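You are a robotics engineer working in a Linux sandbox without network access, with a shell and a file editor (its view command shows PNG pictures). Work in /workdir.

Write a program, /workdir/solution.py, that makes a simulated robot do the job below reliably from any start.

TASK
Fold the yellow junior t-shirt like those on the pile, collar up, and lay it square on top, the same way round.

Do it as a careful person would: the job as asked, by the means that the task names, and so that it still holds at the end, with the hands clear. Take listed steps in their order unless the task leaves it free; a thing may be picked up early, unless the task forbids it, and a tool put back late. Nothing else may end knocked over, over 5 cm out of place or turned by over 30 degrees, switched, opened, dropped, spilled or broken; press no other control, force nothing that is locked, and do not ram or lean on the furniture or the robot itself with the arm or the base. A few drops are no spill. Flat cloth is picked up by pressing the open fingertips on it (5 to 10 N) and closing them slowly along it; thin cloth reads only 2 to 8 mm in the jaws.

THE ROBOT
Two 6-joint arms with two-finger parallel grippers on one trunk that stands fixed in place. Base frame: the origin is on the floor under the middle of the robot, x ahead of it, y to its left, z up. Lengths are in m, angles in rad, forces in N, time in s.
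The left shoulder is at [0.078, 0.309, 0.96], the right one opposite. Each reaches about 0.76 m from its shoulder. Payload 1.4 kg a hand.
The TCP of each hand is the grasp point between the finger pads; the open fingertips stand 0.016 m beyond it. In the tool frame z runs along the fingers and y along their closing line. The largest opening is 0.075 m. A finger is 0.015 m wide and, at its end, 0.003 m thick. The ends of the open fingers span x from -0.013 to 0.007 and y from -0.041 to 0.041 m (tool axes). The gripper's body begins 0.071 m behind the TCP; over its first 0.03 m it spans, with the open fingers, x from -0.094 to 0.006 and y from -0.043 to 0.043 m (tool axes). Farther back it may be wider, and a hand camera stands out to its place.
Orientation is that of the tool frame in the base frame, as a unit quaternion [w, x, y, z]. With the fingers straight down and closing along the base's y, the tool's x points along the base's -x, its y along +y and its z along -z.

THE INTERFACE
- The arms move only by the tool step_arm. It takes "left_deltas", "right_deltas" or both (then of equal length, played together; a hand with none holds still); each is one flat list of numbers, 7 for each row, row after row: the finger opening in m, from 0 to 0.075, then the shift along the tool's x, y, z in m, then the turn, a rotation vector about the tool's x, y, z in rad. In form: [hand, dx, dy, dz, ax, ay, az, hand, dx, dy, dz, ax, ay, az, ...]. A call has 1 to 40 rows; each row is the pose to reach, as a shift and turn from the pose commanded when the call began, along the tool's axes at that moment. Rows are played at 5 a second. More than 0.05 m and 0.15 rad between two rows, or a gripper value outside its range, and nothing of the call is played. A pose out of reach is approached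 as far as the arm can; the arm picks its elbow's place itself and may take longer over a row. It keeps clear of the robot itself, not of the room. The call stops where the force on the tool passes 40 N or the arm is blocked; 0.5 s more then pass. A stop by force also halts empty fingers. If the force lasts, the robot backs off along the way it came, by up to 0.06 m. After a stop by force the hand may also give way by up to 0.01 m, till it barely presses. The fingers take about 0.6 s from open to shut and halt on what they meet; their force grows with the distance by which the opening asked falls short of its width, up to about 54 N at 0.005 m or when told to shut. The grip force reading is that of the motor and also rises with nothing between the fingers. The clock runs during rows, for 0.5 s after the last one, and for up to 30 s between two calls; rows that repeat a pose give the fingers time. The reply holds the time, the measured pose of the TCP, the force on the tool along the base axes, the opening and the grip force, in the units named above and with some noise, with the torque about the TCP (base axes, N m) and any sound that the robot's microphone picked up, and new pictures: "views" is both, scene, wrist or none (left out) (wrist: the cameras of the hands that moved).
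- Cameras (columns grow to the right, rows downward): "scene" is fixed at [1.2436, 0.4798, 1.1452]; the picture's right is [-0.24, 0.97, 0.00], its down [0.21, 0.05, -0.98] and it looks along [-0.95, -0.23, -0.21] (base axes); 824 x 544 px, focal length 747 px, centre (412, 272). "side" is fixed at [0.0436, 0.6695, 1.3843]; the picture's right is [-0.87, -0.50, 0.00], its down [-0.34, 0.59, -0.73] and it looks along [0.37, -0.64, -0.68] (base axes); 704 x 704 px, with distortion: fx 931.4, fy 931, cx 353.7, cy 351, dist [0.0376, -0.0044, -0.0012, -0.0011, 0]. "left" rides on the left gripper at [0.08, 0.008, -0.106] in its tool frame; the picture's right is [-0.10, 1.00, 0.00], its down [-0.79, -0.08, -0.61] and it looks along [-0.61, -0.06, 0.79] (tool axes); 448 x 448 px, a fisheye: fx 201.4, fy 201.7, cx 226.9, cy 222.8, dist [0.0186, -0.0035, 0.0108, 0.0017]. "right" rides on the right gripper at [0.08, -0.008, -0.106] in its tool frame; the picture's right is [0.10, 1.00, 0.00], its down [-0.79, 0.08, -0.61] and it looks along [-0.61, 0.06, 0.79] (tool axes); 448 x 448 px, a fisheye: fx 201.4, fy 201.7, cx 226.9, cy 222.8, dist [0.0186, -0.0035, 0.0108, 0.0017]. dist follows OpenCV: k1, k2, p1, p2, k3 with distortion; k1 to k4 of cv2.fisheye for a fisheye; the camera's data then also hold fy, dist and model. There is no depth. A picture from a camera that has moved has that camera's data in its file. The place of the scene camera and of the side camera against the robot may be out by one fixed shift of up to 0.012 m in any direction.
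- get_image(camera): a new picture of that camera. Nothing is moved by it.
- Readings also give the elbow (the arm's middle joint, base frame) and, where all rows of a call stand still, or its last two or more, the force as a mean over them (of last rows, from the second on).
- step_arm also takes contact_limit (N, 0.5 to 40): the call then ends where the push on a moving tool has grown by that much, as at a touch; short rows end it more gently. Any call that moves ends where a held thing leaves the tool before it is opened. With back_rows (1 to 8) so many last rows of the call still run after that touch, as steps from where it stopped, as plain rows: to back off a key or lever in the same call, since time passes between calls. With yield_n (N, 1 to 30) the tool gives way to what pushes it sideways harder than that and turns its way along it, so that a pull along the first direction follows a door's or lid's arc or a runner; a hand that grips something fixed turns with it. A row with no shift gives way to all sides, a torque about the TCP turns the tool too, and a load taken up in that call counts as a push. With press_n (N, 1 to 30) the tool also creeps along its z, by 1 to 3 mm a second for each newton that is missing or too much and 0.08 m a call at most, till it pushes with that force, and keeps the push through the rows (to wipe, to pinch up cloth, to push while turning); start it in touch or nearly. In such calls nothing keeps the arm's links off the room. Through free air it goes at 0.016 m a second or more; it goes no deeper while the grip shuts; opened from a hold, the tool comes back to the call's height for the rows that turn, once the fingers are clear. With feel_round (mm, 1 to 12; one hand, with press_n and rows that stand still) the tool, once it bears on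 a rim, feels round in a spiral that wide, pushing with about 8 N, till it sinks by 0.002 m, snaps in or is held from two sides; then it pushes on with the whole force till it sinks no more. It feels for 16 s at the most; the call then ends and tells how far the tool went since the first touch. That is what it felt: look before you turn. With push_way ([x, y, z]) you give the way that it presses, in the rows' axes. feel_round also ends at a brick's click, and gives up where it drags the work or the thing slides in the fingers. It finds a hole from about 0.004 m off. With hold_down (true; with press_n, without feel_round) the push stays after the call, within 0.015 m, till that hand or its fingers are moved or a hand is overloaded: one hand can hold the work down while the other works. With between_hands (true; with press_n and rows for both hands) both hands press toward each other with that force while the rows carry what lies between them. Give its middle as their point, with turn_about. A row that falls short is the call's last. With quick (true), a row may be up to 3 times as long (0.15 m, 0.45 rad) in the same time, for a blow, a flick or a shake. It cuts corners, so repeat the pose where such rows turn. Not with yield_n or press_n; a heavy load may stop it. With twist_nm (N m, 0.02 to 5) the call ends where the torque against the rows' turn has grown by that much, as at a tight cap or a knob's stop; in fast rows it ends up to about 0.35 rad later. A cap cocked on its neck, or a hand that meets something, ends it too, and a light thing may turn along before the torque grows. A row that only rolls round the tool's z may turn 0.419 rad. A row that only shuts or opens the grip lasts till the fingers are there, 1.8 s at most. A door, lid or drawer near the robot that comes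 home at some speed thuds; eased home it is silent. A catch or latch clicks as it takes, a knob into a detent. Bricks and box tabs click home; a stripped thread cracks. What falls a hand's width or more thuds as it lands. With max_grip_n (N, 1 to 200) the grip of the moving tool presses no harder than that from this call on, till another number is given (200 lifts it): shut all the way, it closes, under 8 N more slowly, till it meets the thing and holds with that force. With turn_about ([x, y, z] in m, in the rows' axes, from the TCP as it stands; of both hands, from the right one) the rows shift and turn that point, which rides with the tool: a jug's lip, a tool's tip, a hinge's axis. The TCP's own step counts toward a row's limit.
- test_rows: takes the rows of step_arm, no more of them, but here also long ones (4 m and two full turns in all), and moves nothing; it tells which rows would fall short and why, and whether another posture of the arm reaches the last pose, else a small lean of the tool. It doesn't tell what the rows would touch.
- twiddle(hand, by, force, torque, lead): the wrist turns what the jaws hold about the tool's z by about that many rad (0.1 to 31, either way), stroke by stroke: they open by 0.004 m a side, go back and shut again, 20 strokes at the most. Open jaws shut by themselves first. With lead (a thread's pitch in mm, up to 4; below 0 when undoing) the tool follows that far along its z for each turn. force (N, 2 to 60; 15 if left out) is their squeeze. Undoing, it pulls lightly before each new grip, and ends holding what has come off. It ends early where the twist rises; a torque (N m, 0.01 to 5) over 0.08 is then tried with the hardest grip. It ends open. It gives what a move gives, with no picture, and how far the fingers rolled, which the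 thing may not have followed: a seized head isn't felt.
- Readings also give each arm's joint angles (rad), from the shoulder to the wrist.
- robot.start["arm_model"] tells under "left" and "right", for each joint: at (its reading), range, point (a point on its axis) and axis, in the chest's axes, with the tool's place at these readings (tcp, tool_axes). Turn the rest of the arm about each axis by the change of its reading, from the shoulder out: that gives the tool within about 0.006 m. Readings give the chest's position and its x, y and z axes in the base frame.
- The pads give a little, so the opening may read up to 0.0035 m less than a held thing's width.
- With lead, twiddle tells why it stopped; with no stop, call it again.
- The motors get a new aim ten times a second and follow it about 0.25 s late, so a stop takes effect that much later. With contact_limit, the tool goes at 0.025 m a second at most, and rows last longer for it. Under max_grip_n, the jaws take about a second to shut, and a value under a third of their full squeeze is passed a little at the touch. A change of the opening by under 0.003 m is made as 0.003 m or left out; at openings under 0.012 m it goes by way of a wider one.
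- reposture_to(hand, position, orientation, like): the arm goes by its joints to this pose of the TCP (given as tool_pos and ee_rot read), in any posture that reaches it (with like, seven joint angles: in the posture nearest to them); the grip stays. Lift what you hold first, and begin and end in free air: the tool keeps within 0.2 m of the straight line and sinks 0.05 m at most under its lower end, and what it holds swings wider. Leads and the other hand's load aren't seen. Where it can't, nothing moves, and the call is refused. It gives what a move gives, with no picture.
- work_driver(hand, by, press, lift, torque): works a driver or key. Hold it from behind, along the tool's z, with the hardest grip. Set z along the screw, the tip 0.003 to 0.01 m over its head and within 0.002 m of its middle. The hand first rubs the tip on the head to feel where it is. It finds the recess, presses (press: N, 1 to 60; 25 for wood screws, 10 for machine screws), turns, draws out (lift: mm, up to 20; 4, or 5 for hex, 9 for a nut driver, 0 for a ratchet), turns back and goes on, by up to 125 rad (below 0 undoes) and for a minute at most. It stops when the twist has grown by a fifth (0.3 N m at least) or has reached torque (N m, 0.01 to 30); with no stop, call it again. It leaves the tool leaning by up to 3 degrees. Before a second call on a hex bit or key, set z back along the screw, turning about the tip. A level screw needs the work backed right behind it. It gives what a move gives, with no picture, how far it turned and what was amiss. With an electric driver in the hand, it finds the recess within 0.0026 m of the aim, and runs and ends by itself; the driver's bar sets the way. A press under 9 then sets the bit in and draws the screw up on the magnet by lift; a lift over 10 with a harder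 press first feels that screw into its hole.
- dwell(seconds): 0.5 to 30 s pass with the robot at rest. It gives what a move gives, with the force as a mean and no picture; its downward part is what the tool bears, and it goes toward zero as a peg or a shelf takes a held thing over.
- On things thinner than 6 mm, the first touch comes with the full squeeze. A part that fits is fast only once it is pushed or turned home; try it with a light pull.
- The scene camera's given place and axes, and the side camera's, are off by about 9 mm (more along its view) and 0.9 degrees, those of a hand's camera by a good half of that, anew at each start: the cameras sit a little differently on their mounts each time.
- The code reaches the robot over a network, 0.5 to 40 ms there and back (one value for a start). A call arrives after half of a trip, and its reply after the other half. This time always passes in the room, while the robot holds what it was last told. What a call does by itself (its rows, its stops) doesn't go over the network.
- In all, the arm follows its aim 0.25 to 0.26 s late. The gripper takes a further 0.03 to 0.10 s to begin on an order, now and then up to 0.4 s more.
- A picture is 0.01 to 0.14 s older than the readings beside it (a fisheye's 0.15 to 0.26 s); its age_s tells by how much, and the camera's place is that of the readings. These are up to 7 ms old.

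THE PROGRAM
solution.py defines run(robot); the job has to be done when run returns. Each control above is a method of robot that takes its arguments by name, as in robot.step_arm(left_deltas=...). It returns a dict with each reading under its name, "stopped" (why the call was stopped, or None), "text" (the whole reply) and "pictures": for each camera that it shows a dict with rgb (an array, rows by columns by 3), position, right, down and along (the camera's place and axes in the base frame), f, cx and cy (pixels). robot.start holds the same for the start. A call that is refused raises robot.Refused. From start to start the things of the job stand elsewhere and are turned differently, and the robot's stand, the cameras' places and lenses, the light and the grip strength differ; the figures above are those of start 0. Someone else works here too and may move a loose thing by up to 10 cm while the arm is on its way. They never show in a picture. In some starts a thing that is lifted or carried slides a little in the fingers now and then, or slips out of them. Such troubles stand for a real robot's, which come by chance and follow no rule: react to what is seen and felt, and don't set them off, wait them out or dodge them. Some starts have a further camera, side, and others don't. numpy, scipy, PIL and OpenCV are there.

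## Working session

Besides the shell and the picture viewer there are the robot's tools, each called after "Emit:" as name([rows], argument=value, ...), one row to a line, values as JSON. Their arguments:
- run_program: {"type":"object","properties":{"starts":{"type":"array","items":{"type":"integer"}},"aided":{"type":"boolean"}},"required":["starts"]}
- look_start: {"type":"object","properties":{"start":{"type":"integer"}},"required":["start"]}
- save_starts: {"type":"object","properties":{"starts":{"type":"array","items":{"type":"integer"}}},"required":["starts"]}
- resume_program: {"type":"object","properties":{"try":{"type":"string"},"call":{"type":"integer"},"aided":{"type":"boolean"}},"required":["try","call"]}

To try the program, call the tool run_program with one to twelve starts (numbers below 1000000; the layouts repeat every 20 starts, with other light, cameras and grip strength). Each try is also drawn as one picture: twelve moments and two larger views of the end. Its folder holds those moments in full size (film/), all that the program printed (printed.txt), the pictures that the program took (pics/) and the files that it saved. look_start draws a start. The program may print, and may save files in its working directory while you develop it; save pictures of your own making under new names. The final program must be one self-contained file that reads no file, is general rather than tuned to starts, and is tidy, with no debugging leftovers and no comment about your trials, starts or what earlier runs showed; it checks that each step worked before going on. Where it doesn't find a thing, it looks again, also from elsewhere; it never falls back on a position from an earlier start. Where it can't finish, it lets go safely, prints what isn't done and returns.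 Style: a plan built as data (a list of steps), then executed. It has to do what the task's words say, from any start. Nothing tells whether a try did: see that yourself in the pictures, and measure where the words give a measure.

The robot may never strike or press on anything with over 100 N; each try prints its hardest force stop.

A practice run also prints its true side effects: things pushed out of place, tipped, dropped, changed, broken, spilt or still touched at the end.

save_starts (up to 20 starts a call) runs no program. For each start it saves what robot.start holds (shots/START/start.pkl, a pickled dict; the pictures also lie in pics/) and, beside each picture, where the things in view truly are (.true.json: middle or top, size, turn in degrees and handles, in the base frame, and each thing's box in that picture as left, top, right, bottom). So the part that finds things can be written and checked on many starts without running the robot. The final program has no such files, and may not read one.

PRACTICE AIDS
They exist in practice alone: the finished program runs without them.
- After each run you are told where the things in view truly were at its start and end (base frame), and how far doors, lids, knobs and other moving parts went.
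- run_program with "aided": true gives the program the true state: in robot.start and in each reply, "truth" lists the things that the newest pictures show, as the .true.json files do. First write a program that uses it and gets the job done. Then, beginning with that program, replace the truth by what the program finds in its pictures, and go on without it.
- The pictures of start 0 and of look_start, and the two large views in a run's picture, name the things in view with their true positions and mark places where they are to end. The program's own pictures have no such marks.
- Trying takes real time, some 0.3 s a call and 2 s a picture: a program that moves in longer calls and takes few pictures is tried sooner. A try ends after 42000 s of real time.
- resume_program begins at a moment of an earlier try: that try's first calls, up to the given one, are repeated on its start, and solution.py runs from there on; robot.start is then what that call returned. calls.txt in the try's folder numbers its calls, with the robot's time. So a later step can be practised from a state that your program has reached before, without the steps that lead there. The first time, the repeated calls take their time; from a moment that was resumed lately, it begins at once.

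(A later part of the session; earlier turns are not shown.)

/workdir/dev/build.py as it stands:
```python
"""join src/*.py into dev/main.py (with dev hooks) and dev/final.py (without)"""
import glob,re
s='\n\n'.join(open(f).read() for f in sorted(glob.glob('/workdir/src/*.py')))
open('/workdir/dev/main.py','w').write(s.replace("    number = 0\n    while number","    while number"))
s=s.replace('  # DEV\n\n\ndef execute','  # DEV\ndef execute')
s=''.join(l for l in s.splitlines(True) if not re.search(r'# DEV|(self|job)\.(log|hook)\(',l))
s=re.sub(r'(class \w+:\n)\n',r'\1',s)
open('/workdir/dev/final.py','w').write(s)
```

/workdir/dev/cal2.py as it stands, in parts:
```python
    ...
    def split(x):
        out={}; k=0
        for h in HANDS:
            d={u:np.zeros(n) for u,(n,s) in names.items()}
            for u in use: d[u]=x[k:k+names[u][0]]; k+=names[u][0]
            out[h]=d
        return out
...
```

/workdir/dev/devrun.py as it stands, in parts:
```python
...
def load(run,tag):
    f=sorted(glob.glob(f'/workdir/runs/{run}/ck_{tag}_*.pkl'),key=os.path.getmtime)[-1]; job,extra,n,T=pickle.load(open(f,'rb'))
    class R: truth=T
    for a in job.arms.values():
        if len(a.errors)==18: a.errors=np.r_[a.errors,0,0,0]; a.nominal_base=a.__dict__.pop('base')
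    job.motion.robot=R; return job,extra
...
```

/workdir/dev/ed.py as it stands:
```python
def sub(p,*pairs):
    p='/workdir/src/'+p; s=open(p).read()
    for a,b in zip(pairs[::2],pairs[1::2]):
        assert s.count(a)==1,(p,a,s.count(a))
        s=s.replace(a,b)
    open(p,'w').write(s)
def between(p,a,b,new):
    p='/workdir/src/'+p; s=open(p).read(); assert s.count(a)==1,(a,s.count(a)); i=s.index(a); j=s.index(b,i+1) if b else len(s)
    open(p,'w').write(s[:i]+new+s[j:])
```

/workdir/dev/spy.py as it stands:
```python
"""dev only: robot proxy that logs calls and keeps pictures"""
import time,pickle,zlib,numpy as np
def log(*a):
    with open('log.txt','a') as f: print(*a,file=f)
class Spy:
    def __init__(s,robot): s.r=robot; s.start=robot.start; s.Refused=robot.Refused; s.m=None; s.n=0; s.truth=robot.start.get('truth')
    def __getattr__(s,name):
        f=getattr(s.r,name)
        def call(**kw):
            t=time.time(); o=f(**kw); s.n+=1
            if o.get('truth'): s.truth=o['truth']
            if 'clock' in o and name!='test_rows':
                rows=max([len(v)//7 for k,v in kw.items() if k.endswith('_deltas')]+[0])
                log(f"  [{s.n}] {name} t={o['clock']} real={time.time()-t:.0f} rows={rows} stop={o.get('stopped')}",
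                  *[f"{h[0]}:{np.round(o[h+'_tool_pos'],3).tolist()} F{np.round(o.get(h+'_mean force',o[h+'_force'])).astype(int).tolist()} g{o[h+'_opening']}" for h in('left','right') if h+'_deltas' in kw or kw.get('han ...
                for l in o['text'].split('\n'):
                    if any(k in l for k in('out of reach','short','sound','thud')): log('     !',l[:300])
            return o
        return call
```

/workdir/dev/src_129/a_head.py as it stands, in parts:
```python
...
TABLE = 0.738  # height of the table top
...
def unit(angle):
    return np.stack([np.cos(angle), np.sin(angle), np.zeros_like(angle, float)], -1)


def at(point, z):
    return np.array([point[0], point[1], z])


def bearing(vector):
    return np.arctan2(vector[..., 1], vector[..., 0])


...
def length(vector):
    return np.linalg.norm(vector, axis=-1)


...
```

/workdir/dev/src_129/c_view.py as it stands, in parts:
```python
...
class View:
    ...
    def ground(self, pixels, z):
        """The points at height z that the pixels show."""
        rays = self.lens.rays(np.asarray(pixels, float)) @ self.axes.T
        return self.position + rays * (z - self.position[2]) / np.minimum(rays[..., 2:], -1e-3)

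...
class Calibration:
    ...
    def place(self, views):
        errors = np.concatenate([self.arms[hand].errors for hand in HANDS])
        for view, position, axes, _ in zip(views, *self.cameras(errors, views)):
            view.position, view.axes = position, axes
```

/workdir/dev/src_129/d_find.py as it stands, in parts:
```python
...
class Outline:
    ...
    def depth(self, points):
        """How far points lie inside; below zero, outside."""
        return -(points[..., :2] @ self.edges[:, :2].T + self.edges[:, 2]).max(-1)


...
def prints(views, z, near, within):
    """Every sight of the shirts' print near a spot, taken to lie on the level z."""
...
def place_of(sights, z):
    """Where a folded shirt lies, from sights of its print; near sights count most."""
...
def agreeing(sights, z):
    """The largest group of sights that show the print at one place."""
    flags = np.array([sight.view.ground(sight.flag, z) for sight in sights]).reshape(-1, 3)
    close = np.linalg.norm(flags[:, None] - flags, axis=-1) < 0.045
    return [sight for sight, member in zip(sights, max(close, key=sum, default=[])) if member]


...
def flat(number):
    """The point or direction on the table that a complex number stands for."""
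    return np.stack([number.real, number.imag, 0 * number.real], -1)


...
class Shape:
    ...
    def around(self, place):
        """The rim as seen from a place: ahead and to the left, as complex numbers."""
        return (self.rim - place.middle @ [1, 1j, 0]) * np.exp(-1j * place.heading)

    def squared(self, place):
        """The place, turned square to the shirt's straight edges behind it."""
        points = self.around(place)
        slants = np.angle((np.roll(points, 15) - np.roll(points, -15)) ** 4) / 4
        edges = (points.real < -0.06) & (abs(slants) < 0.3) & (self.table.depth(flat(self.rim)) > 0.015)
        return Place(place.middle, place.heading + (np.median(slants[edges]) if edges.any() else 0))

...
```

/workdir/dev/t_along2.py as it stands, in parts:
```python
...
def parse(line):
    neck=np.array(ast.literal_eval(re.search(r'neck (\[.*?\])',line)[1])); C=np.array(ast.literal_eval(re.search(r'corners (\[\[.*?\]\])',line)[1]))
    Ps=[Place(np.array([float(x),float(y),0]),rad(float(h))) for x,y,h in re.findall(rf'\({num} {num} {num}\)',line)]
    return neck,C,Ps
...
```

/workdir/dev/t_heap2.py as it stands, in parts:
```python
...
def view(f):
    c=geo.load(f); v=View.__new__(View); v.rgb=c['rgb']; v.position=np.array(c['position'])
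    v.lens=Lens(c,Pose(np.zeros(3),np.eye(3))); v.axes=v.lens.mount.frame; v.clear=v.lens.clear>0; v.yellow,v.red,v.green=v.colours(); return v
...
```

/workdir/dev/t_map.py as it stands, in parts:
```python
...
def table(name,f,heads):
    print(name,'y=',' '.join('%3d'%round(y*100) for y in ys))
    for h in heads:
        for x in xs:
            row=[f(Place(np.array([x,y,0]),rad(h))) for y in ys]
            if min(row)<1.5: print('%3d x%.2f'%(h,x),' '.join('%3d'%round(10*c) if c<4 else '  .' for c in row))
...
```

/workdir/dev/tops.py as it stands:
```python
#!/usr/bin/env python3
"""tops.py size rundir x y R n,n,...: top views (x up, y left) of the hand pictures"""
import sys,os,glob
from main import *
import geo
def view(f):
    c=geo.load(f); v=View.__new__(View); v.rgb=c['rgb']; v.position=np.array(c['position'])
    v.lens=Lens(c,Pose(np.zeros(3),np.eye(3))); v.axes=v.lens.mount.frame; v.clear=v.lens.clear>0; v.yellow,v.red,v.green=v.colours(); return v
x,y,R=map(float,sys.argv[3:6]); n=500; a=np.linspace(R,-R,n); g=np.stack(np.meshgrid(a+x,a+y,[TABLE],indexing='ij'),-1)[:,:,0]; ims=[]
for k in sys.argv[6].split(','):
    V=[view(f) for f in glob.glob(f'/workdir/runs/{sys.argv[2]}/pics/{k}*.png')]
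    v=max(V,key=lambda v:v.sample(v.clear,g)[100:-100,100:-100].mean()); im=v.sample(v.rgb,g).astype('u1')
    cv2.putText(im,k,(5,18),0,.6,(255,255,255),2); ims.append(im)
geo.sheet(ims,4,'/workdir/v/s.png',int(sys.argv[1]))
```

```bash
cd /workdir/dev; cat > t_sq.py <<'E'
import sys,glob,pickle,os
from devrun import *
def sq(sh,place,margin,band=None):
    points=sh.around(place); slants=np.angle((np.roll(points,15)-np.roll(points,-15))**4)/4
    e=(points.real<-.06)&(abs(slants)<.3)&(sh.table.depth(flat(sh.rim))>margin)
    if band: e&=abs(points.imag)<band
    return place.heading+(np.median(slants[e]) if e.any() else 0),e.sum()
for r in sys.argv[1:]:
  for d in sorted(glob.glob(f'/workdir/runs/{r}*')):
    for f in sorted(glob.glob(d+'/ck_print_*'),key=lambda f:float(f.split('_')[-3])):
        job,_,n,T=pickle.load(open(f,'rb')); sh=job.shirt
        t=[t for t in T if t['name'].startswith('yellow')]
        if not t: continue
        t=t[0]; C=np.array(t['own_corners']); half=t['lies_open']<.75; z=TABLE+(.015 if half else .005)
        V=[v for v in job.calibration.views[-4:] if hasattr(v,'rgb')]
        S=agreeing(prints(V,z,sh.middle,.25),z); S=[s for s in S if length(at(s.view.ground(s.flag,z),0)-job.pile.middle)>.12]
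        if not S: continue
        p=place_of(S,z); W=lambda a:(a-p.heading+np.pi/2)%np.pi-np.pi/2
        hem=W(bearing(C[0]-C[1])+np.pi/2)
        o=[sq(sh,p,.015),sq(sh,p,-1),sq(sh,p,-1,.11)]
        print(d[-12:],'half' if half else 'flat','print %.1f'%np.degrees(p.heading),'hem %+5.1f'%np.degrees(hem),'neck %+5.1f'%np.degrees(W(bearing(np.array(t['neck'])-p.middle+0.1*unit(p.heading)))),*['| %+5.1f (%d)'%(np.degrees(W(a)),k) for a,k in o])
E
python3 t_sq.py 129 124 111_start4[246]0 2>&1 | tail -90
```

```text
129_start500 flat print -7.6 hem  -5.9 neck  -4.1 |  -9.4 (302) |  -9.3 (339) |  -7.5 (108)
129_start500 half print 51.0 hem  -4.7 neck  -2.7 | -16.8 (1) |  -4.3 (172) |  -4.6 (111)
129_start500 half print 47.5 hem  -5.5 neck  -2.4 |  -5.3 (94) |  -5.1 (152) |  -5.2 (111)
129_start500 half print 47.1 hem  -5.1 neck  -1.8 |  +9.5 (24) |  -4.9 (161) |  -5.0 (111)
129_start500 flat print -11.4 hem  -5.7 neck  +2.5 |  -5.1 (319) |  -5.3 (365) |  -4.5 (113)
129_start500 half print 51.6 hem  -6.0 neck  +0.9 |  +0.0 (0) |  -2.5 (148) |  -2.6 (110)
129_start500 half print 47.5 hem  -7.6 neck  +0.5 | +11.6 (9) |  -5.0 (145) |  -5.1 (111)
129_start500 half print 42.3 hem  -7.1 neck  +0.5 |  -4.9 (127) |  -4.5 (148) |  -4.7 (111)
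129_start500 half print 42.4 hem  -7.1 neck  +0.4 |  -5.0 (126) |  -4.5 (149) |  -4.6 (111)
129_start503 flat print 0.1 hem  -0.3 neck  -3.2 |  -0.1 (160) |  -0.1 (325) |  -0.1 (110)
129_start503 half print 55.9 hem  -0.2 neck  -1.3 |  -1.0 (134) |  -1.0 (145) |  -0.8 (110)
129_start504 flat print -13.8 hem  -4.1 neck  -2.0 |  -3.5 (348) |  -3.5 (348) |  -5.7 (112)
129_start504 half print 66.8 hem  +4.4 neck  -3.5 |  -0.1 (163) |  -0.1 (163) |  -0.7 (111)
129_start506 flat print -13.1 hem  -4.4 neck  -2.0 |  -3.5 (358) |  -3.5 (358) |  -5.4 (111)
129_start506 half print 66.0 hem  +1.7 neck  -2.1 |  +1.0 (166) |  +1.0 (166) |  +1.0 (111)
129_start516 flat print 3.4 hem  -5.3 neck  -3.8 |  -3.4 (356) |  -3.4 (356) |  -1.8 (111)
129_start516 half print 56.0 hem  +4.3 neck  -2.0 |  +0.9 (164) |  +0.9 (164) |  +0.6 (111)
129_start517 flat print 0.9 hem  -0.5 neck  -1.8 |  -2.5 (358) |  -2.5 (358) |  +3.0 (112)
129_start517 half print 55.6 hem  +5.5 neck  -2.8 |  +0.4 (165) |  +0.4 (165) |  +0.2 (110)
129_start518 flat print 1.3 hem  -1.5 neck  -3.9 |  -1.3 (342) |  -1.3 (342) |  +0.6 (111)
129_start518 half print 63.8 hem  +5.8 neck  -3.6 |  +3.7 (194) |  +3.7 (194) |  +3.9 (111)
129_start520 flat print -9.4 hem  -8.1 neck  -0.7 |  -5.4 (291) |  -5.4 (352) |  -6.0 (112)
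129_start520 half print 47.7 hem  +2.1 neck  -2.8 |  +0.0 (0) |  -1.5 (160) |  -1.7 (111)
129_start520 half print 40.1 hem  +2.2 neck  -2.6 |  -3.3 (49) |  -1.8 (161) |  -2.0 (111)
129_start520 half print 39.8 hem  +2.5 neck  -2.4 |  -3.4 (46) |  -1.8 (159) |  -2.2 (111)
129_start524 flat print -12.9 hem  -5.9 neck  +0.8 |  -3.0 (340) |  -3.0 (340) |  -4.8 (111)
129_start524 half print 66.2 hem  +1.2 neck  -2.6 |  +0.1 (167) |  +0.1 (167) |  -0.2 (111)
129_start526 flat print -10.3 hem  -2.4 neck  -2.1 |  -0.8 (354) |  -0.8 (354) |  -2.6 (111)
129_start526 half print 76.5 hem  +0.6 neck  -1.9 |  +0.4 (162) |  +0.4 (164) |  +1.1 (111)
129_start538 flat print 2.8 hem  -6.1 neck  -1.3 |  -3.1 (362) |  -3.1 (362) |  -1.5 (111)
129_start538 half print 66.2 hem  -0.9 neck  -1.6 |  -1.1 (175) |  -1.1 (175) |  -1.2 (110)
129_start540 flat print 1.7 hem  +3.7 neck  -1.8 |  -5.2 (191) |  -5.0 (227) |  -3.6 (67)
129_start540 half print 48.7 hem  +0.5 neck  -1.7 |  +0.0 (0) |  -1.0 (163) |  -1.2 (110)
129_start540 half print 43.1 hem  +0.1 neck  -1.8 |  -1.6 (74) |  -1.7 (155) |  -2.0 (112)
129_start540 half print 43.0 hem  +0.2 neck  -1.5 |  -1.9 (64) |  -2.1 (154) |  -2.1 (111)
124_start384 flat print -14.2 hem  -0.4 neck  -1.5 |  -1.6 (359) |  -1.6 (359) |  +0.0 (111)
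124_start384 flat print -13.9 hem  -0.5 neck  -0.9 |  -2.8 (351) |  -2.8 (351) |  +0.2 (111)
124_start384 half print 67.5 hem  +1.5 neck  -1.9 |  -3.2 (155) |  -3.2 (155) |  -3.2 (111)
124_start386 flat print -11.9 hem  -1.6 neck  -1.0 |  -3.2 (351) |  -3.2 (351) |  +0.7 (111)
124_start386 flat print -12.3 hem  -3.3 neck  +0.3 |  -3.3 (333) |  -3.3 (333) |  -1.5 (111)
124_start400 flat print -7.4 hem  -7.0 neck  -2.4 |  -6.2 (288) |  -5.9 (346) |  -9.5 (112)
124_start400 flat print -5.8 hem  -8.6 neck  -2.2 |  -9.4 (282) |  -9.1 (325) |  -9.7 (109)
124_start400 half print 53.8 hem  -2.9 neck  -0.4 |  -9.6 (10) |  -6.4 (170) |  -6.4 (112)
124_start401 flat print 4.2 hem  -7.2 neck  -7.8 |  -4.2 (356) |  -4.2 (356) |  -4.2 (111)
124_start401 half print 55.2 hem  +1.7 neck  -4.6 |  +2.2 (160) |  +2.2 (160) |  +1.9 (110)
124_start404 flat print -11.9 hem  -2.7 neck  -2.0 |  -3.5 (352) |  -3.5 (352) |  -1.6 (111)
124_start404 half print 67.8 hem  -0.9 neck  -2.8 |  -1.9 (161) |  -1.9 (161) |  -1.9 (111)
124_start405 flat print 2.6 hem  -1.5 neck  -3.8 |  -3.0 (212) |  -2.6 (358) |  -4.0 (111)
124_start405 half print 57.5 hem  +1.1 neck  -2.4 |  -0.7 (164) |  -0.7 (164) |  -0.4 (110)
124_start406 flat print -8.3 hem  -3.8 neck  -1.3 |  -8.5 (325) |  -8.5 (325) |  -6.4 (103)
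124_start409 flat print 2.2 hem  -7.1 neck  -4.2 |  -3.1 (366) |  -3.1 (366) |  -2.2 (109)
124_start409 half print 59.8 hem  -3.2 neck  -2.4 |  -4.2 (160) |  -4.2 (160) |  -4.2 (111)
124_start410 flat print 3.3 hem  -9.8 neck  -7.2 |  -5.5 (352) |  -5.5 (352) |  -7.0 (113)
124_start410 half print 60.4 hem  -3.5 neck  -7.4 |  -2.5 (177) |  -2.5 (177) |  -3.5 (111)
124_start417 flat print 3.3 hem  -2.7 neck  -3.2 |  -3.3 (363) |  -3.3 (363) |  -0.3 (112)
124_start417 half print 57.5 hem  +3.7 neck  -2.8 |  -1.2 (188) |  -1.2 (188) |  -0.9 (111)
124_start418 flat print 5.7 hem  -3.6 neck  -1.0 |  -3.8 (352) |  -3.8 (352) |  -2.0 (112)
124_start419 flat print 2.2 hem  -3.8 neck  -2.9 |  -0.6 (218) |  -1.0 (373) |  -2.2 (111)
111_start420 flat print 0.1 hem -28.8 neck  +0.8 |  -5.3 (136) |  -4.5 (194) |  -7.5 (33)
111_start420 half print 51.1 hem  -3.9 neck  -0.1 |  +0.0 (0) |  -3.3 (150) |  -3.4 (112)
111_start420 half print 42.9 hem  -4.3 neck  -0.0 |  -5.1 (79) |  -4.5 (151) |  -4.6 (111)
111_start420 half print 42.7 hem  -4.1 neck  +0.2 |  -5.7 (63) |  -4.6 (150) |  -4.7 (111)
111_start440 flat print -8.2 hem  -7.9 neck  -2.8 |  -7.1 (295) |  -7.2 (338) |  -8.8 (113)
111_start440 half print 50.9 hem  -1.7 neck  -0.8 | -15.9 (1) |  -5.3 (171) |  -5.5 (113)
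111_start440 half print 47.5 hem  -2.4 neck  -0.7 |  -4.1 (20) |  -3.8 (154) |  -3.8 (111)
111_start440 half print 47.5 hem  -2.3 neck  -0.2 |  -5.2 (31) |  -4.4 (165) |  -4.0 (111)
111_start460 flat print -10.6 hem  -5.9 neck  -3.5 |  -4.2 (303) |  -4.1 (348) |  -7.4 (108)
111_start460 half print 47.6 hem  +0.2 neck  -0.7 |  +7.1 (2) |  +0.1 (164) |  +0.1 (111)
111_start460 half print 42.8 hem  -0.1 neck  -1.6 |  -0.7 (157) |  -0.7 (157) |  -0.8 (111)
111_start460 half print 42.3 hem  +0.4 neck  -0.8 |  -0.9 (153) |  -0.8 (161) |  -0.9 (110)
```

```bash
cd /workdir/dev; cat > /tmp/e1.py <<'E'
from ed import *
sub('d_find.py'," & (abs(slants) < 0.3) & (self.table.depth(flat(self.rim)) > 0.015)"," & (abs(slants) < 0.3)")
E
PYTHONPATH=. python3 /tmp/e1.py; python3 build.py; cd ..; head -3 runs/130_start600/calls.txt | cut -c1-300; grep -n -i "stop\|reposture" runs/130_start600/calls.txt | cut -c1-300 | head; rm -f v/s.png; cd dev; python3 tops.py 480 130_start600 .5 .15 .42 612,613,628,635,636,652,681,682,693,694,705,717
```

```text
1 2.4 s step_arm
2 6.1 s step_arm
3 9.7 s step_arm
581:581 1154.0 s reposture_to
```

View /workdir/v/s.png

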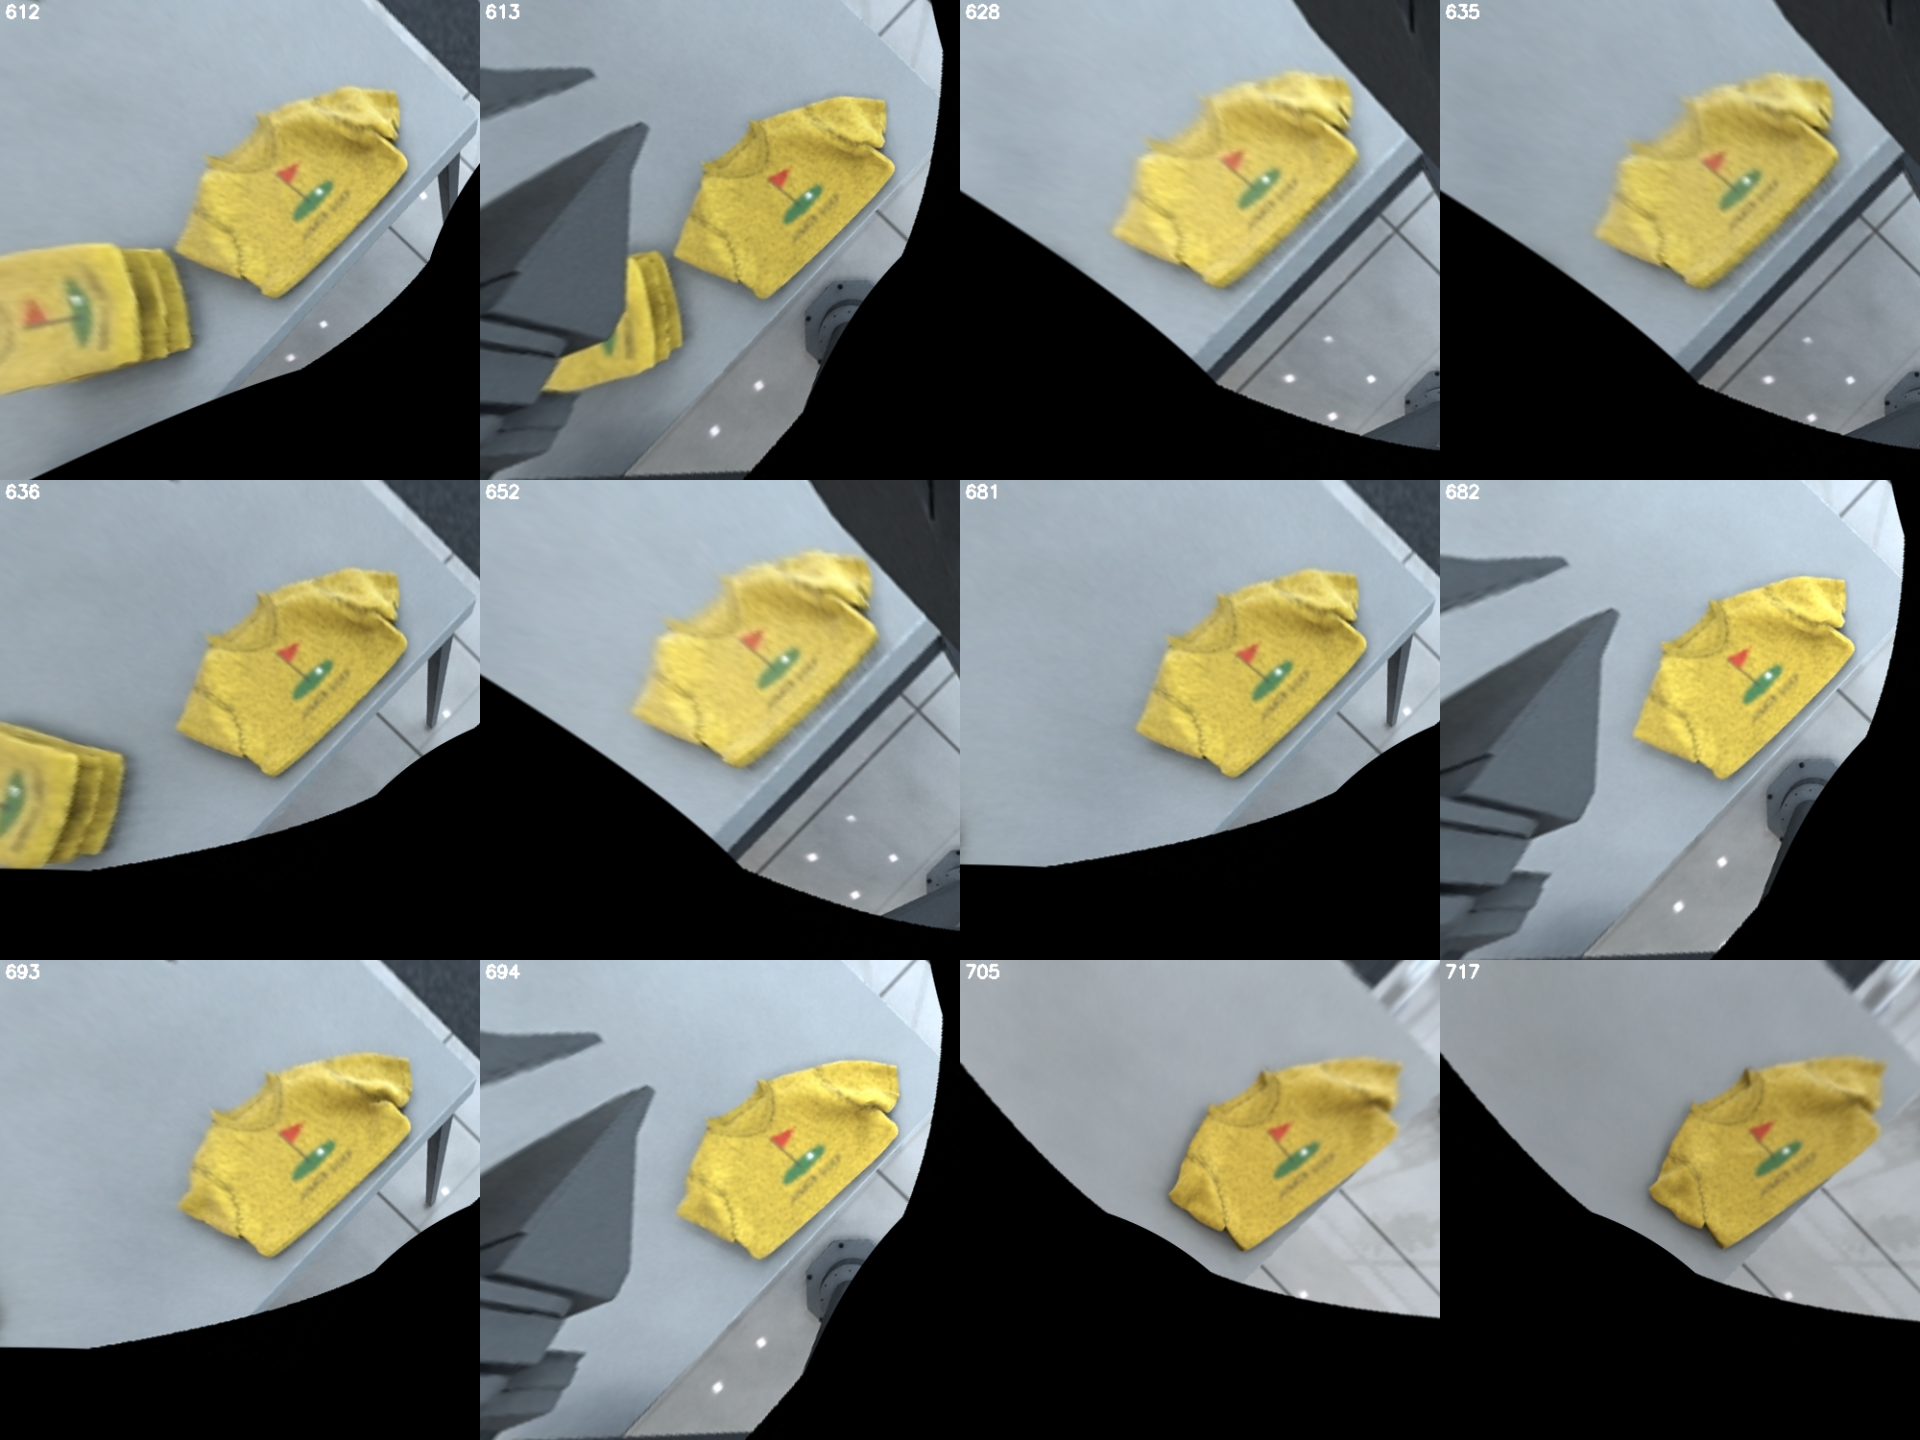

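```bash
cd /workdir/dev; python3 build.py; cp final.py final_131.py; rm -rf src_131; cp -r ../src src_131; cp final.py ../solution.py; diff final_129.py final_131.py; python3 -c "import ast;ast.parse(open('../solution.py').read())"; python3 -m pyflakes ../solution.py 2>&1 | head
```

```text
1016c1016
<         edges = (points.real < -0.06) & (abs(slants) < 0.3) & (self.table.depth(flat(self.rim)) > 0.015)
---
>         edges = (points.real < -0.06) & (abs(slants) < 0.3)
python3.13: No module named pyflakes
```

Emit:
run_program(starts=[640,660,680,612,613,614,615,616,617,618,619,620])

```text
start 640: the program ran to its end; ended at 861 s after 416 calls; force stops 0; side effects: none; picture: runs/131_start640/film.png
truly, at the start (base frame, m): yellow junior t-shirt middle [0.365, 0.343, 0.77], its own corners (two of the hem, then the upper outer ends) [[0.351, 0.309, 0.742], [0.389, 0.337, 0.742], [0.456, 0.342, 0.741], [0.277, 0.381, 0.741]], the middle of its top edge [0.379, 0.406, 0.741], 21% lying open; folded yellow t-shirt middle [0.538, 0.168, 0.792], turned -35.0 degrees; folded yellow t-shirt middle [0.534, 0.172, 0.771], turned -33.0 degrees; folded yellow t-shirt middle [0.542, 0.174, 0.75], turned -36.0 degrees
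truly, at the end (base frame, m): yellow junior t-shirt middle [0.552, 0.143, 0.813], its own corners (two of the hem, then the upper outer ends) [[0.564, 0.217, 0.813], [0.598, 0.177, 0.809], [0.571, 0.173, 0.803], [0.59, 0.138, 0.818]], the middle of its top edge [0.623, 0.239, 0.799], 31% lying open; folded yellow t-shirt middle [0.547, 0.146, 0.792], turned -38.0 degrees; folded yellow t-shirt middle [0.545, 0.152, 0.771], turned -37.0 degrees; folded yellow t-shirt middle [0.542, 0.152, 0.75], turned -33.0 degrees
The shirt lies folded on the pile.

start 660: the program ran to its end; ended at 922 s after 442 calls; force stops 0; side effects: none; picture: runs/131_start660/film.png
truly, at the start (base frame, m): yellow junior t-shirt middle [0.365, 0.343, 0.77], its own corners (two of the hem, then the upper outer ends) [[0.351, 0.309, 0.742], [0.388, 0.338, 0.742], [0.456, 0.342, 0.741], [0.277, 0.381, 0.741]], the middle of its top edge [0.379, 0.406, 0.741], 21% lying open; folded yellow t-shirt middle [0.538, 0.168, 0.792], turned -35.0 degrees; folded yellow t-shirt middle [0.534, 0.172, 0.771], turned -33.0 degrees; folded yellow t-shirt middle [0.542, 0.174, 0.75], turned -36.0 degrees
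truly, at the end (base frame, m): yellow junior t-shirt middle [0.528, 0.168, 0.813], its own corners (two of the hem, then the upper outer ends) [[0.544, 0.267, 0.805], [0.577, 0.205, 0.812], [0.519, 0.184, 0.808], [0.575, 0.202, 0.816]], the middle of its top edge [0.598, 0.268, 0.803], 32% lying open; folded yellow t-shirt middle [0.53, 0.174, 0.792], turned -33.0 degrees; folded yellow t-shirt middle [0.528, 0.18, 0.771], turned -32.0 degrees; folded yellow t-shirt middle [0.526, 0.176, 0.75], turned -27.0 degrees
Could not open the shirt out: a hand got too little cloth or too much
The shirt lies folded on the pile.

start 680: the program ran to its end; ended at 952 s after 465 calls; force stops 0; side effects: none; picture: runs/131_start680/film.png
truly, at the start (base frame, m): yellow junior t-shirt middle [0.365, 0.343, 0.77], its own corners (two of the hem, then the upper outer ends) [[0.351, 0.309, 0.742], [0.389, 0.337, 0.742], [0.456, 0.342, 0.741], [0.277, 0.381, 0.741]], the middle of its top edge [0.379, 0.406, 0.741], 21% lying open; folded yellow t-shirt middle [0.538, 0.168, 0.792], turned -35.0 degrees; folded yellow t-shirt middle [0.534, 0.172, 0.771], turned -33.0 degrees; folded yellow t-shirt middle [0.542, 0.174, 0.75], turned -36.0 degrees
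truly, at the end (base frame, m): yellow junior t-shirt middle [0.552, 0.147, 0.812], its own corners (two of the hem, then the upper outer ends) [[0.531, 0.235, 0.808], [0.595, 0.182, 0.805], [0.559, 0.158, 0.803], [0.586, 0.154, 0.818]], the middle of its top edge [0.635, 0.239, 0.803], 32% lying open; folded yellow t-shirt middle [0.553, 0.155, 0.792], turned -39.0 degrees; folded yellow t-shirt middle [0.552, 0.162, 0.771], turned -38.0 degrees; folded yellow t-shirt middle [0.549, 0.162, 0.75], turned -33.0 degrees
The shirt lies folded on the pile.

start 612: the program ran to its end; ended at 414 s after 174 calls; force stops 0; side effects: none; picture: runs/131_start612/film.png
truly, at the start (base frame, m): yellow junior t-shirt middle [0.428, -0.197, 0.77], its own corners (two of the hem, then the upper outer ends) [[0.393, -0.207, 0.742], [0.438, -0.22, 0.742], [0.482, -0.271, 0.741], [0.405, -0.105, 0.741]], the middle of its top edge [0.487, -0.17, 0.741], 21% lying open; folded yellow t-shirt middle [0.477, -0.478, 0.792], turned -86.0 degrees; folded yellow t-shirt middle [0.478, -0.475, 0.771], turned -85.0 degrees; folded yellow t-shirt middle [0.484, -0.482, 0.75], turned -88.0 degrees
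truly, at the end (base frame, m): yellow junior t-shirt middle [0.436, -0.479, 0.813], its own corners (two of the hem, then the upper outer ends) [[0.519, -0.444, 0.805], [0.512, -0.509, 0.804], [0.448, -0.457, 0.803], [0.487, -0.515, 0.812]], the middle of its top edge [0.556, -0.465, 0.804], 31% lying open; folded yellow t-shirt middle [0.451, -0.476, 0.792], turned -86.0 degrees; folded yellow t-shirt middle [0.453, -0.473, 0.771], turned -86.0 degrees; folded yellow t-shirt middle [0.454, -0.477, 0.75], turned -86.0 degrees
The shirt lies folded on the pile.

start 613: the program ran to its end; ended at 412 s after 173 calls; force stops 0; side effects: none; picture: runs/131_start613/film.png
truly, at the start (base frame, m): yellow junior t-shirt middle [0.534, 0.145, 0.77], its own corners (two of the hem, then the upper outer ends) [[0.498, 0.152, 0.742], [0.533, 0.12, 0.742], [0.55, 0.055, 0.741], [0.555, 0.238, 0.741]], the middle of its top edge [0.599, 0.142, 0.741], 20% lying open; folded yellow t-shirt middle [0.504, -0.154, 0.792], turned -104.0 degrees; folded yellow t-shirt middle [0.502, -0.159, 0.771], turned -103.0 degrees; folded yellow t-shirt middle [0.507, -0.164, 0.75], turned -105.0 degrees
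truly, at the end (base frame, m): yellow junior t-shirt middle [0.493, -0.151, 0.813], its own corners (two of the hem, then the upper outer ends) [[0.586, -0.166, 0.805], [0.551, -0.206, 0.804], [0.483, -0.123, 0.803], [0.539, -0.204, 0.812]], the middle of its top edge [0.602, -0.206, 0.804], 31% lying open; folded yellow t-shirt middle [0.504, -0.154, 0.792], turned -112.0 degrees; folded yellow t-shirt middle [0.501, -0.154, 0.771], turned -111.0 degrees; folded yellow t-shirt middle [0.503, -0.158, 0.75], turned -111.0 degrees
The shirt lies folded on the pile.

start 614: the program ran to its end; ended at 557 s after 260 calls; force stops 0; side effects: none; picture: runs/131_start614/film.png
truly, at the start (base frame, m): yellow junior t-shirt middle [0.286, -0.206, 0.77], its own corners (two of the hem, then the upper outer ends) [[0.251, -0.215, 0.742], [0.297, -0.229, 0.742], [0.34, -0.281, 0.741], [0.265, -0.113, 0.741]], the middle of its top edge [0.346, -0.18, 0.741], 21% lying open; folded yellow t-shirt middle [0.291, -0.421, 0.792], turned -77.0 degrees; folded yellow t-shirt middle [0.29, -0.417, 0.771], turned -76.0 degrees; folded yellow t-shirt middle [0.298, -0.42, 0.75], turned -79.0 degrees
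truly, at the end (base frame, m): yellow junior t-shirt middle [0.285, -0.411, 0.813], its own corners (two of the hem, then the upper outer ends) [[0.355, -0.368, 0.806], [0.348, -0.412, 0.804], [0.315, -0.386, 0.807], [0.325, -0.447, 0.817]], the middle of its top edge [0.407, -0.374, 0.801], 31% lying open; folded yellow t-shirt middle [0.293, -0.408, 0.792], turned -74.0 degrees; folded yellow t-shirt middle [0.295, -0.406, 0.771], turned -73.0 degrees; folded yellow t-shirt middle [0.295, -0.406, 0.75], turned -73.0 degrees
The shirt lies folded on the pile.

start 615: the program ran to its end; ended at 452 s after 180 calls; force stops 0; side effects: none; picture: runs/131_start615/film.png
truly, at the start (base frame, m): yellow junior t-shirt middle [0.314, -0.119, 0.77], its own corners (two of the hem, then the upper outer ends) [[0.279, -0.129, 0.742], [0.324, -0.14, 0.742], [0.37, -0.191, 0.741], [0.289, -0.026, 0.741]], the middle of its top edge [0.372, -0.09, 0.741], 21% lying open; folded yellow t-shirt middle [0.392, -0.386, 0.792], turned -58.0 degrees; folded yellow t-shirt middle [0.39, -0.391, 0.771], turned -57.0 degrees; folded yellow t-shirt middle [0.399, -0.392, 0.75], turned -59.0 degrees
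truly, at the end (base frame, m): yellow junior t-shirt middle [0.393, -0.382, 0.814], its own corners (two of the hem, then the upper outer ends) [[0.439, -0.316, 0.812], [0.461, -0.368, 0.804], [0.4, -0.375, 0.803], [0.442, -0.403, 0.817]], the middle of its top edge [0.5, -0.325, 0.804], 31% lying open; folded yellow t-shirt middle [0.399, -0.374, 0.792], turned -63.0 degrees; folded yellow t-shirt middle [0.399, -0.379, 0.771], turned -62.0 degrees; folded yellow t-shirt middle [0.402, -0.382, 0.75], turned -63.0 degrees
The shirt lies folded on the pile.

start 616: the program ran to its end; ended at 428 s after 183 calls; force stops 0; side effects: none; picture: runs/131_start616/film.png
truly, at the start (base frame, m): yellow junior t-shirt middle [0.409, -0.032, 0.77], its own corners (two of the hem, then the upper outer ends) [[0.375, -0.045, 0.742], [0.421, -0.053, 0.742], [0.47, -0.1, 0.741], [0.378, 0.058, 0.741]], the middle of its top edge [0.466, 0.0, 0.741], 21% lying open; folded yellow t-shirt middle [0.485, -0.338, 0.792], turned -94.0 degrees; folded yellow t-shirt middle [0.484, -0.34, 0.771], turned -92.0 degrees; folded yellow t-shirt middle [0.49, -0.347, 0.75], turned -95.0 degrees
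truly, at the end (base frame, m): yellow junior t-shirt middle [0.485, -0.338, 0.813], its own corners (two of the hem, then the upper outer ends) [[0.542, -0.296, 0.808], [0.545, -0.363, 0.805], [0.491, -0.321, 0.803], [0.528, -0.359, 0.817]], the middle of its top edge [0.609, -0.349, 0.804], 32% lying open; folded yellow t-shirt middle [0.495, -0.335, 0.792], turned -96.0 degrees; folded yellow t-shirt middle [0.494, -0.339, 0.771], turned -95.0 degrees; folded yellow t-shirt middle [0.499, -0.343, 0.75], turned -95.0 degrees; junior price sign middle [0.85, -0.47, 0.805], turned -90.0 degrees
The shirt lies folded on the pile.

start 617: the program ran to its end; ended at 436 s after 173 calls; force stops 0; side effects: none; picture: runs/131_start617/film.png
truly, at the start (base frame, m): yellow junior t-shirt middle [0.344, -0.024, 0.77], its own corners (two of the hem, then the upper outer ends) [[0.308, -0.023, 0.742], [0.348, -0.048, 0.742], [0.375, -0.11, 0.741], [0.349, 0.071, 0.741]], the middle of its top edge [0.409, -0.015, 0.741], 21% lying open; folded yellow t-shirt middle [0.467, -0.224, 0.792], turned -75.0 degrees; folded yellow t-shirt middle [0.466, -0.223, 0.771], turned -73.0 degrees; folded yellow t-shirt middle [0.474, -0.225, 0.75], turned -76.0 degrees
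truly, at the end (base frame, m): yellow junior t-shirt middle [0.462, -0.232, 0.814], its own corners (two of the hem, then the upper outer ends) [[0.534, -0.183, 0.812], [0.537, -0.246, 0.808], [0.474, -0.208, 0.809], [0.505, -0.258, 0.812]], the middle of its top edge [0.579, -0.186, 0.804], 32% lying open; folded yellow t-shirt middle [0.473, -0.223, 0.792], turned -74.0 degrees; folded yellow t-shirt middle [0.473, -0.222, 0.771], turned -73.0 degrees; folded yellow t-shirt middle [0.478, -0.225, 0.75], turned -73.0 degrees
The shirt lies folded on the pile.

start 618: the program ran to its end; ended at 534 s after 215 calls; force stops 0; side effects: none; picture: runs/131_start618/film.png
truly, at the start (base frame, m): yellow junior t-shirt middle [0.371, 0.094, 0.77], its own corners (two of the hem, then the upper outer ends) [[0.343, 0.07, 0.742], [0.39, 0.079, 0.742], [0.452, 0.052, 0.741], [0.31, 0.168, 0.741]], the middle of its top edge [0.412, 0.145, 0.741], 21% lying open; folded yellow t-shirt middle [0.639, -0.129, 0.792], turned -19.0 degrees; folded yellow t-shirt middle [0.642, -0.133, 0.771], turned -18.0 degrees; folded yellow t-shirt middle [0.649, -0.129, 0.75], turned -21.0 degrees
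truly, at the end (base frame, m): yellow junior t-shirt middle [0.637, -0.154, 0.813], its own corners (two of the hem, then the upper outer ends) [[0.641, -0.067, 0.805], [0.678, -0.098, 0.806], [0.64, -0.131, 0.81], [0.69, -0.139, 0.814]], the middle of its top edge [0.67, -0.037, 0.804], 31% lying open; folded yellow t-shirt middle [0.639, -0.137, 0.792], turned -22.0 degrees; folded yellow t-shirt middle [0.643, -0.142, 0.771], turned -20.0 degrees; folded yellow t-shirt middle [0.646, -0.143, 0.75], turned -20.0 degrees
Could not open the shirt out: a hand got too little cloth or too much
The shirt lies folded on the pile.

start 619: the program ran to its end; ended at 473 s after 203 calls; force stops 0; side effects: none; picture: runs/131_start619/film.png
truly, at the start (base frame, m): yellow junior t-shirt middle [0.517, -0.099, 0.77], its own corners (two of the hem, then the upper outer ends) [[0.482, -0.091, 0.742], [0.516, -0.123, 0.742], [0.53, -0.19, 0.741], [0.541, -0.007, 0.741]], the middle of its top edge [0.582, -0.103, 0.741], 21% lying open; folded yellow t-shirt middle [0.451, -0.468, 0.792], turned -118.0 degrees; folded yellow t-shirt middle [0.447, -0.463, 0.771], turned -116.0 degrees; folded yellow t-shirt middle [0.45, -0.472, 0.75], turned -119.0 degrees
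truly, at the end (base frame, m): yellow junior t-shirt middle [0.439, -0.455, 0.813], its own corners (two of the hem, then the upper outer ends) [[0.506, -0.47, 0.807], [0.482, -0.501, 0.806], [0.444, -0.439, 0.803], [0.463, -0.514, 0.814]], the middle of its top edge [0.55, -0.529, 0.803], 31% lying open; folded yellow t-shirt middle [0.45, -0.452, 0.792], turned -120.0 degrees; folded yellow t-shirt middle [0.448, -0.447, 0.771], turned -119.0 degrees; folded yellow t-shirt middle [0.447, -0.451, 0.75], turned -118.0 degrees
The shirt lies folded on the pile.

start 620: the program ran to its end; ended at 888 s after 428 calls; force stops 0; side effects: none; picture: runs/131_start620/film.png
truly, at the start (base frame, m): yellow junior t-shirt middle [0.365, 0.343, 0.77], its own corners (two of the hem, then the upper outer ends) [[0.351, 0.309, 0.742], [0.389, 0.337, 0.742], [0.456, 0.342, 0.741], [0.277, 0.381, 0.741]], the middle of its top edge [0.379, 0.406, 0.741], 21% lying open; folded yellow t-shirt middle [0.538, 0.168, 0.792], turned -35.0 degrees; folded yellow t-shirt middle [0.534, 0.172, 0.771], turned -33.0 degrees; folded yellow t-shirt middle [0.542, 0.174, 0.75], turned -36.0 degrees
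truly, at the end (base frame, m): yellow junior t-shirt middle [0.542, 0.166, 0.813], its own corners (two of the hem, then the upper outer ends) [[0.571, 0.247, 0.805], [0.585, 0.192, 0.808], [0.543, 0.204, 0.803], [0.586, 0.152, 0.813]], the middle of its top edge [0.616, 0.264, 0.796], 31% lying open; folded yellow t-shirt middle [0.547, 0.167, 0.792], turned -40.0 degrees; folded yellow t-shirt middle [0.546, 0.173, 0.771], turned -40.0 degrees; folded yellow t-shirt middle [0.541, 0.174, 0.75], turned -36.0 degrees
The shirt lies folded on the pile.
```

```bash
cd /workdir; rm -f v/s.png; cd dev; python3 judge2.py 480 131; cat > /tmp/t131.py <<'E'
import numpy as np
D={640:([.552,.143],[.623,.239,.799],[.547,.146],-38),660:([.528,.168],[.598,.268,.803],[.53,.174],-33),680:([.552,.147],[.635,.239,.803],[.553,.155],-39),
612:([.436,-.479],[.556,-.465,.804],[.451,-.476],-86),613:([.493,-.151],[.602,-.206,.804],[.504,-.154],-112),614:([.285,-.411],[.407,-.374,.801],[.293,-.408],-74),
615:([.393,-.382],[.5,-.325,.804],[.399,-.374],-63),616:([.485,-.338],[.609,-.349,.804],[.495,-.335],-96),617:([.462,-.232],[.579,-.186,.804],[.473,-.223],-74),
618:([.637,-.154],[.67,-.037,.804],[.639,-.137],-22),619:([.439,-.455],[.55,-.529,.803],[.45,-.452],-120),620:([.542,.166],[.616,.264,.796],[.547,.167],-40)}
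for s,(m,n,p,t) in D.items():
    h=np.radians(t+90); R=np.array([[np.cos(h),np.sin(h)],[-np.sin(h),np.cos(h)]])
    a=R@(np.array(m)-p)*1e3; b=R@(np.array(n[:2])-p)*1e3
    print(s,'middle',a.round(),'neck',b.round(),n[2],'turn %.0f'%np.degrees(np.arctan2(*(b-a)[::-1])))
E
python3 /tmp/t131.py; cat judge2.py
```

```text
612 [0.81 241x212] [0.82 230x199] [0.89 220x199] [1.64 221x196] [1.77 217x197] green/flag 1.625
613 [0.44 226x201] [0.63 253x200] [0.65 236x196] [0.93 247x199] [1.15 237x195] green/flag 1.587
614 [0.41 231x197] [0.68 251x209] [0.69 260x198] [0.72 240x197] [1.83 237x188] green/flag 1.601
615 [0.60 242x198] [0.71 232x198] [0.82 236x211] [0.95 227x193] [0.97 228x195] green/flag 1.587
616 [0.61 255x206] [0.80 231x203] [1.02 240x203] [1.22 244x197] [1.35 242x194] green/flag 1.505
617 [0.64 255x201] [0.68 246x203] [0.82 231x198] [0.84 233x199] [1.32 236x185] green/flag 1.587
618 [0.66 223x195] [0.74 223x194] [1.03 260x202] [1.03 258x205] [1.13 274x205] green/flag 1.592
619 [0.38 237x192] [0.92 245x199] [1.44 240x188] [1.44 239x189] [1.58 235x187] green/flag 1.514
620 [1.05 232x212] [1.88 225x213] [2.06 226x212] [2.77 223x210] [3.18 206x211] green/flag 1.669
640 green/flag nan
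640 middle [ 1. -6.] neck [120.  -3.] 0.799 turn 2
660 middle [-6. -2.] neck [116.  -6.] 0.803 turn -2
680 middle [-7. -4.] neck [117. -11.] 0.803 turn -3
612 middle [-15.  -2.] neck [106.   4.] 0.804 turn 3
613 middle [-11.  -1.] neck [110. -12.] 0.804 turn -5
614 middle [-9. -1.] neck [119.   1.] 0.801 turn 1
615 middle [-9. -4.] neck [112.  -2.] 0.804 turn 1
616 middle [-10.  -4.] neck [115.  -2.] 0.804 turn 1
617 middle [-13.  -6.] neck [112.   6.] 0.804 turn 5
618 middle [-17.  -5.] neck [104.   9.] 0.804 turn 6
619 middle [-8. -8.] neck [125. -17.] 0.803 turn -4
620 middle [-4.  3.] neck [119.   9.] 0.796 turn 3
#!/usr/bin/env python3
"""judge2.py size RUN [starts]: like judge.py, with the print as ruler (level chosen so that the print has its true size)"""
import sys,os,glob
from main import *
import geo
def view(f):
    c=geo.load(f); v=View.__new__(View); v.rgb=c['rgb']; v.position=np.array(c['position'])
    v.lens=Lens(c,Pose(np.zeros(3),np.eye(3))); v.axes=v.lens.mount.frame; v.clear=v.lens.clear>0; v.yellow,v.red,v.green=v.colours(); return v
n=400; R=.16; px=2*R/(n-1); GREEN_LENGTH=float(os.environ.get('G',.088))
def grid(p,z):
    a=np.linspace(R,-R,n); return np.stack(np.meshgrid(a,a,[0.],indexing='ij'),-1)[:,:,0]@turn(2,p.heading).T+at(p.middle,z)
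def ruler(v,s,z):
    p=place_of([s],z); m=ndimage.binary_fill_holes(ndimage.binary_closing(v.sample(v.green,grid(p,z))>.5,disc(4))); L,k=ndimage.label(m)
    P=np.argwhere(L==np.argmax(np.bincount(L.ravel())[1:])+1); return 4*np.sqrt(np.linalg.eigvalsh(np.cov(P.T))[-1])*px,length(v.ground(s[1],z)-v.ground(s[2],z))
ims=[]
for d in sorted(glob.glob(f'/workdir/runs/{int(sys.argv[2]):03d}_start*')):
    s=d.split('start')[1]
    if sys.argv[3:] and s not in sys.argv[3:]: continue
    C=[]; F=sorted(glob.glob(d+'/pics/*_[lr]*.png'))
    for f in F[::-1][:int(os.environ.get('N',12))]:
        v=view(f); z=.826; S=prints([v],z,(.5,-.2),.6)
        if not S: continue
        g,fg=ruler(v,S[0],z); k=(g/GREEN_LENGTH+fg/.0596)/2; z=v.position[2]-(v.position[2]-z)/k
        if z<.805: continue
        p=place_of(S[:1],z); G=grid(p,z); clear=v.sample(v.clear,G)[40:-40,60:-60].mean()
        m=ndimage.binary_opening(v.sample(v.yellow,G)>.5,disc(3)); L,_=ndimage.label(m); m=L==L[n//2,n//2]
        (cx,cy),(w,h),an=cv2.minAreaRect(np.argwhere(m)[:,::-1].astype('f4'))
        if abs(an)>45: w,h,an=h,w,an-90*np.sign(an)
        M=cv2.getRotationMatrix2D((cx,cy),an,1); M[:,2]+=[n/2-cx,n/2-cy]
        off=length(at(v.position-p.middle,0))/(v.position[2]-z)
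        C.append((off+10*(1-clear),h*px,w*px,g,fg,cv2.warpAffine(v.sample(v.rgb,G).astype('u1'),M,(n,n))))
    C.sort(key=lambda c:c[0]); print(s,*['[%.2f %dx%d]'%(c[0],c[1]*1e3,c[2]*1e3) for c in C[:5]],'green/flag %.3f'%np.median([c[3]/c[4] for c in C]))
    _,h,w,_,_,im=C[0]; b=(HALF[::-1]/px).astype(int)
    cv2.rectangle(im,tuple((n//2-b).tolist()),tuple((n//2+b).tolist()),(255,0,255),1)
    cv2.putText(im,'%s %dx%d'%(s,h*1e3,w*1e3),(5,18),0,.6,(255,255,255),2); ims.append(im)
geo.sheet(ims,4,'/workdir/v/s.png',int(sys.argv[1]))
numpy/_core/fromnumeric.py:3860: RuntimeWarning: Mean of empty slice.
  return _methods._mean(a, axis=axis, dtype=dtype,
numpy/_core/_methods.py:144: RuntimeWarning: invalid value encountered in scalar divide
  ret = ret.dtype.type(ret / rcount)
Traceback (most recent call last):
  File "/workdir/dev/judge2.py", line 33, in <module>
    _,h,w,_,_,im=C[0]; b=(HALF[::-1]/px).astype(int)
                 ~^^^
IndexError: list index out of range
```

View /workdir/v/s.png

```text
The path /workdir/v/s.png does not exist. Please provide a valid path.
```

```bash
cd /workdir/dev; sed -i 's/if z<.805: continue/if z<.76: continue/' judge2.py; rm -f ../v/s.png; python3 judge2.py 480 131
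```

```text
612 [0.81 241x212] [0.82 230x199] [0.89 220x199] [1.64 221x196] [1.77 217x197] green/flag 1.625
613 [0.44 226x201] [0.63 253x200] [0.65 236x196] [0.93 247x199] [1.15 237x195] green/flag 1.587
614 [0.41 231x197] [0.68 251x209] [0.69 260x198] [0.72 240x197] [1.83 237x188] green/flag 1.601
615 [0.60 242x198] [0.71 232x198] [0.82 236x211] [0.95 227x193] [0.97 228x195] green/flag 1.587
616 [0.61 255x206] [0.62 250x202] [0.80 231x203] [1.02 240x203] [1.22 244x197] green/flag 1.503
617 [0.64 255x201] [0.68 246x203] [0.82 231x198] [0.84 233x199] [1.32 236x185] green/flag 1.587
618 [0.66 223x195] [0.74 223x194] [1.03 260x202] [1.03 258x205] [1.13 274x205] green/flag 1.592
619 [0.38 237x192] [0.92 245x199] [1.44 240x188] [1.44 239x189] [1.58 235x187] green/flag 1.514
620 [1.05 232x212] [1.88 225x213] [2.06 226x212] [2.77 223x210] [3.18 206x211] green/flag 1.669
640 [0.61 237x214] [0.67 233x212] [1.18 231x212] [1.92 223x209] [2.51 225x214] green/flag 1.688
660 [0.50 235x204] [0.69 235x203] [0.76 239x201] [1.19 238x200] [2.29 234x201] green/flag 1.546
680 [0.63 241x208] [0.88 235x208] [1.10 248x215] [1.70 243x213] [2.04 231x214] green/flag 1.580
```

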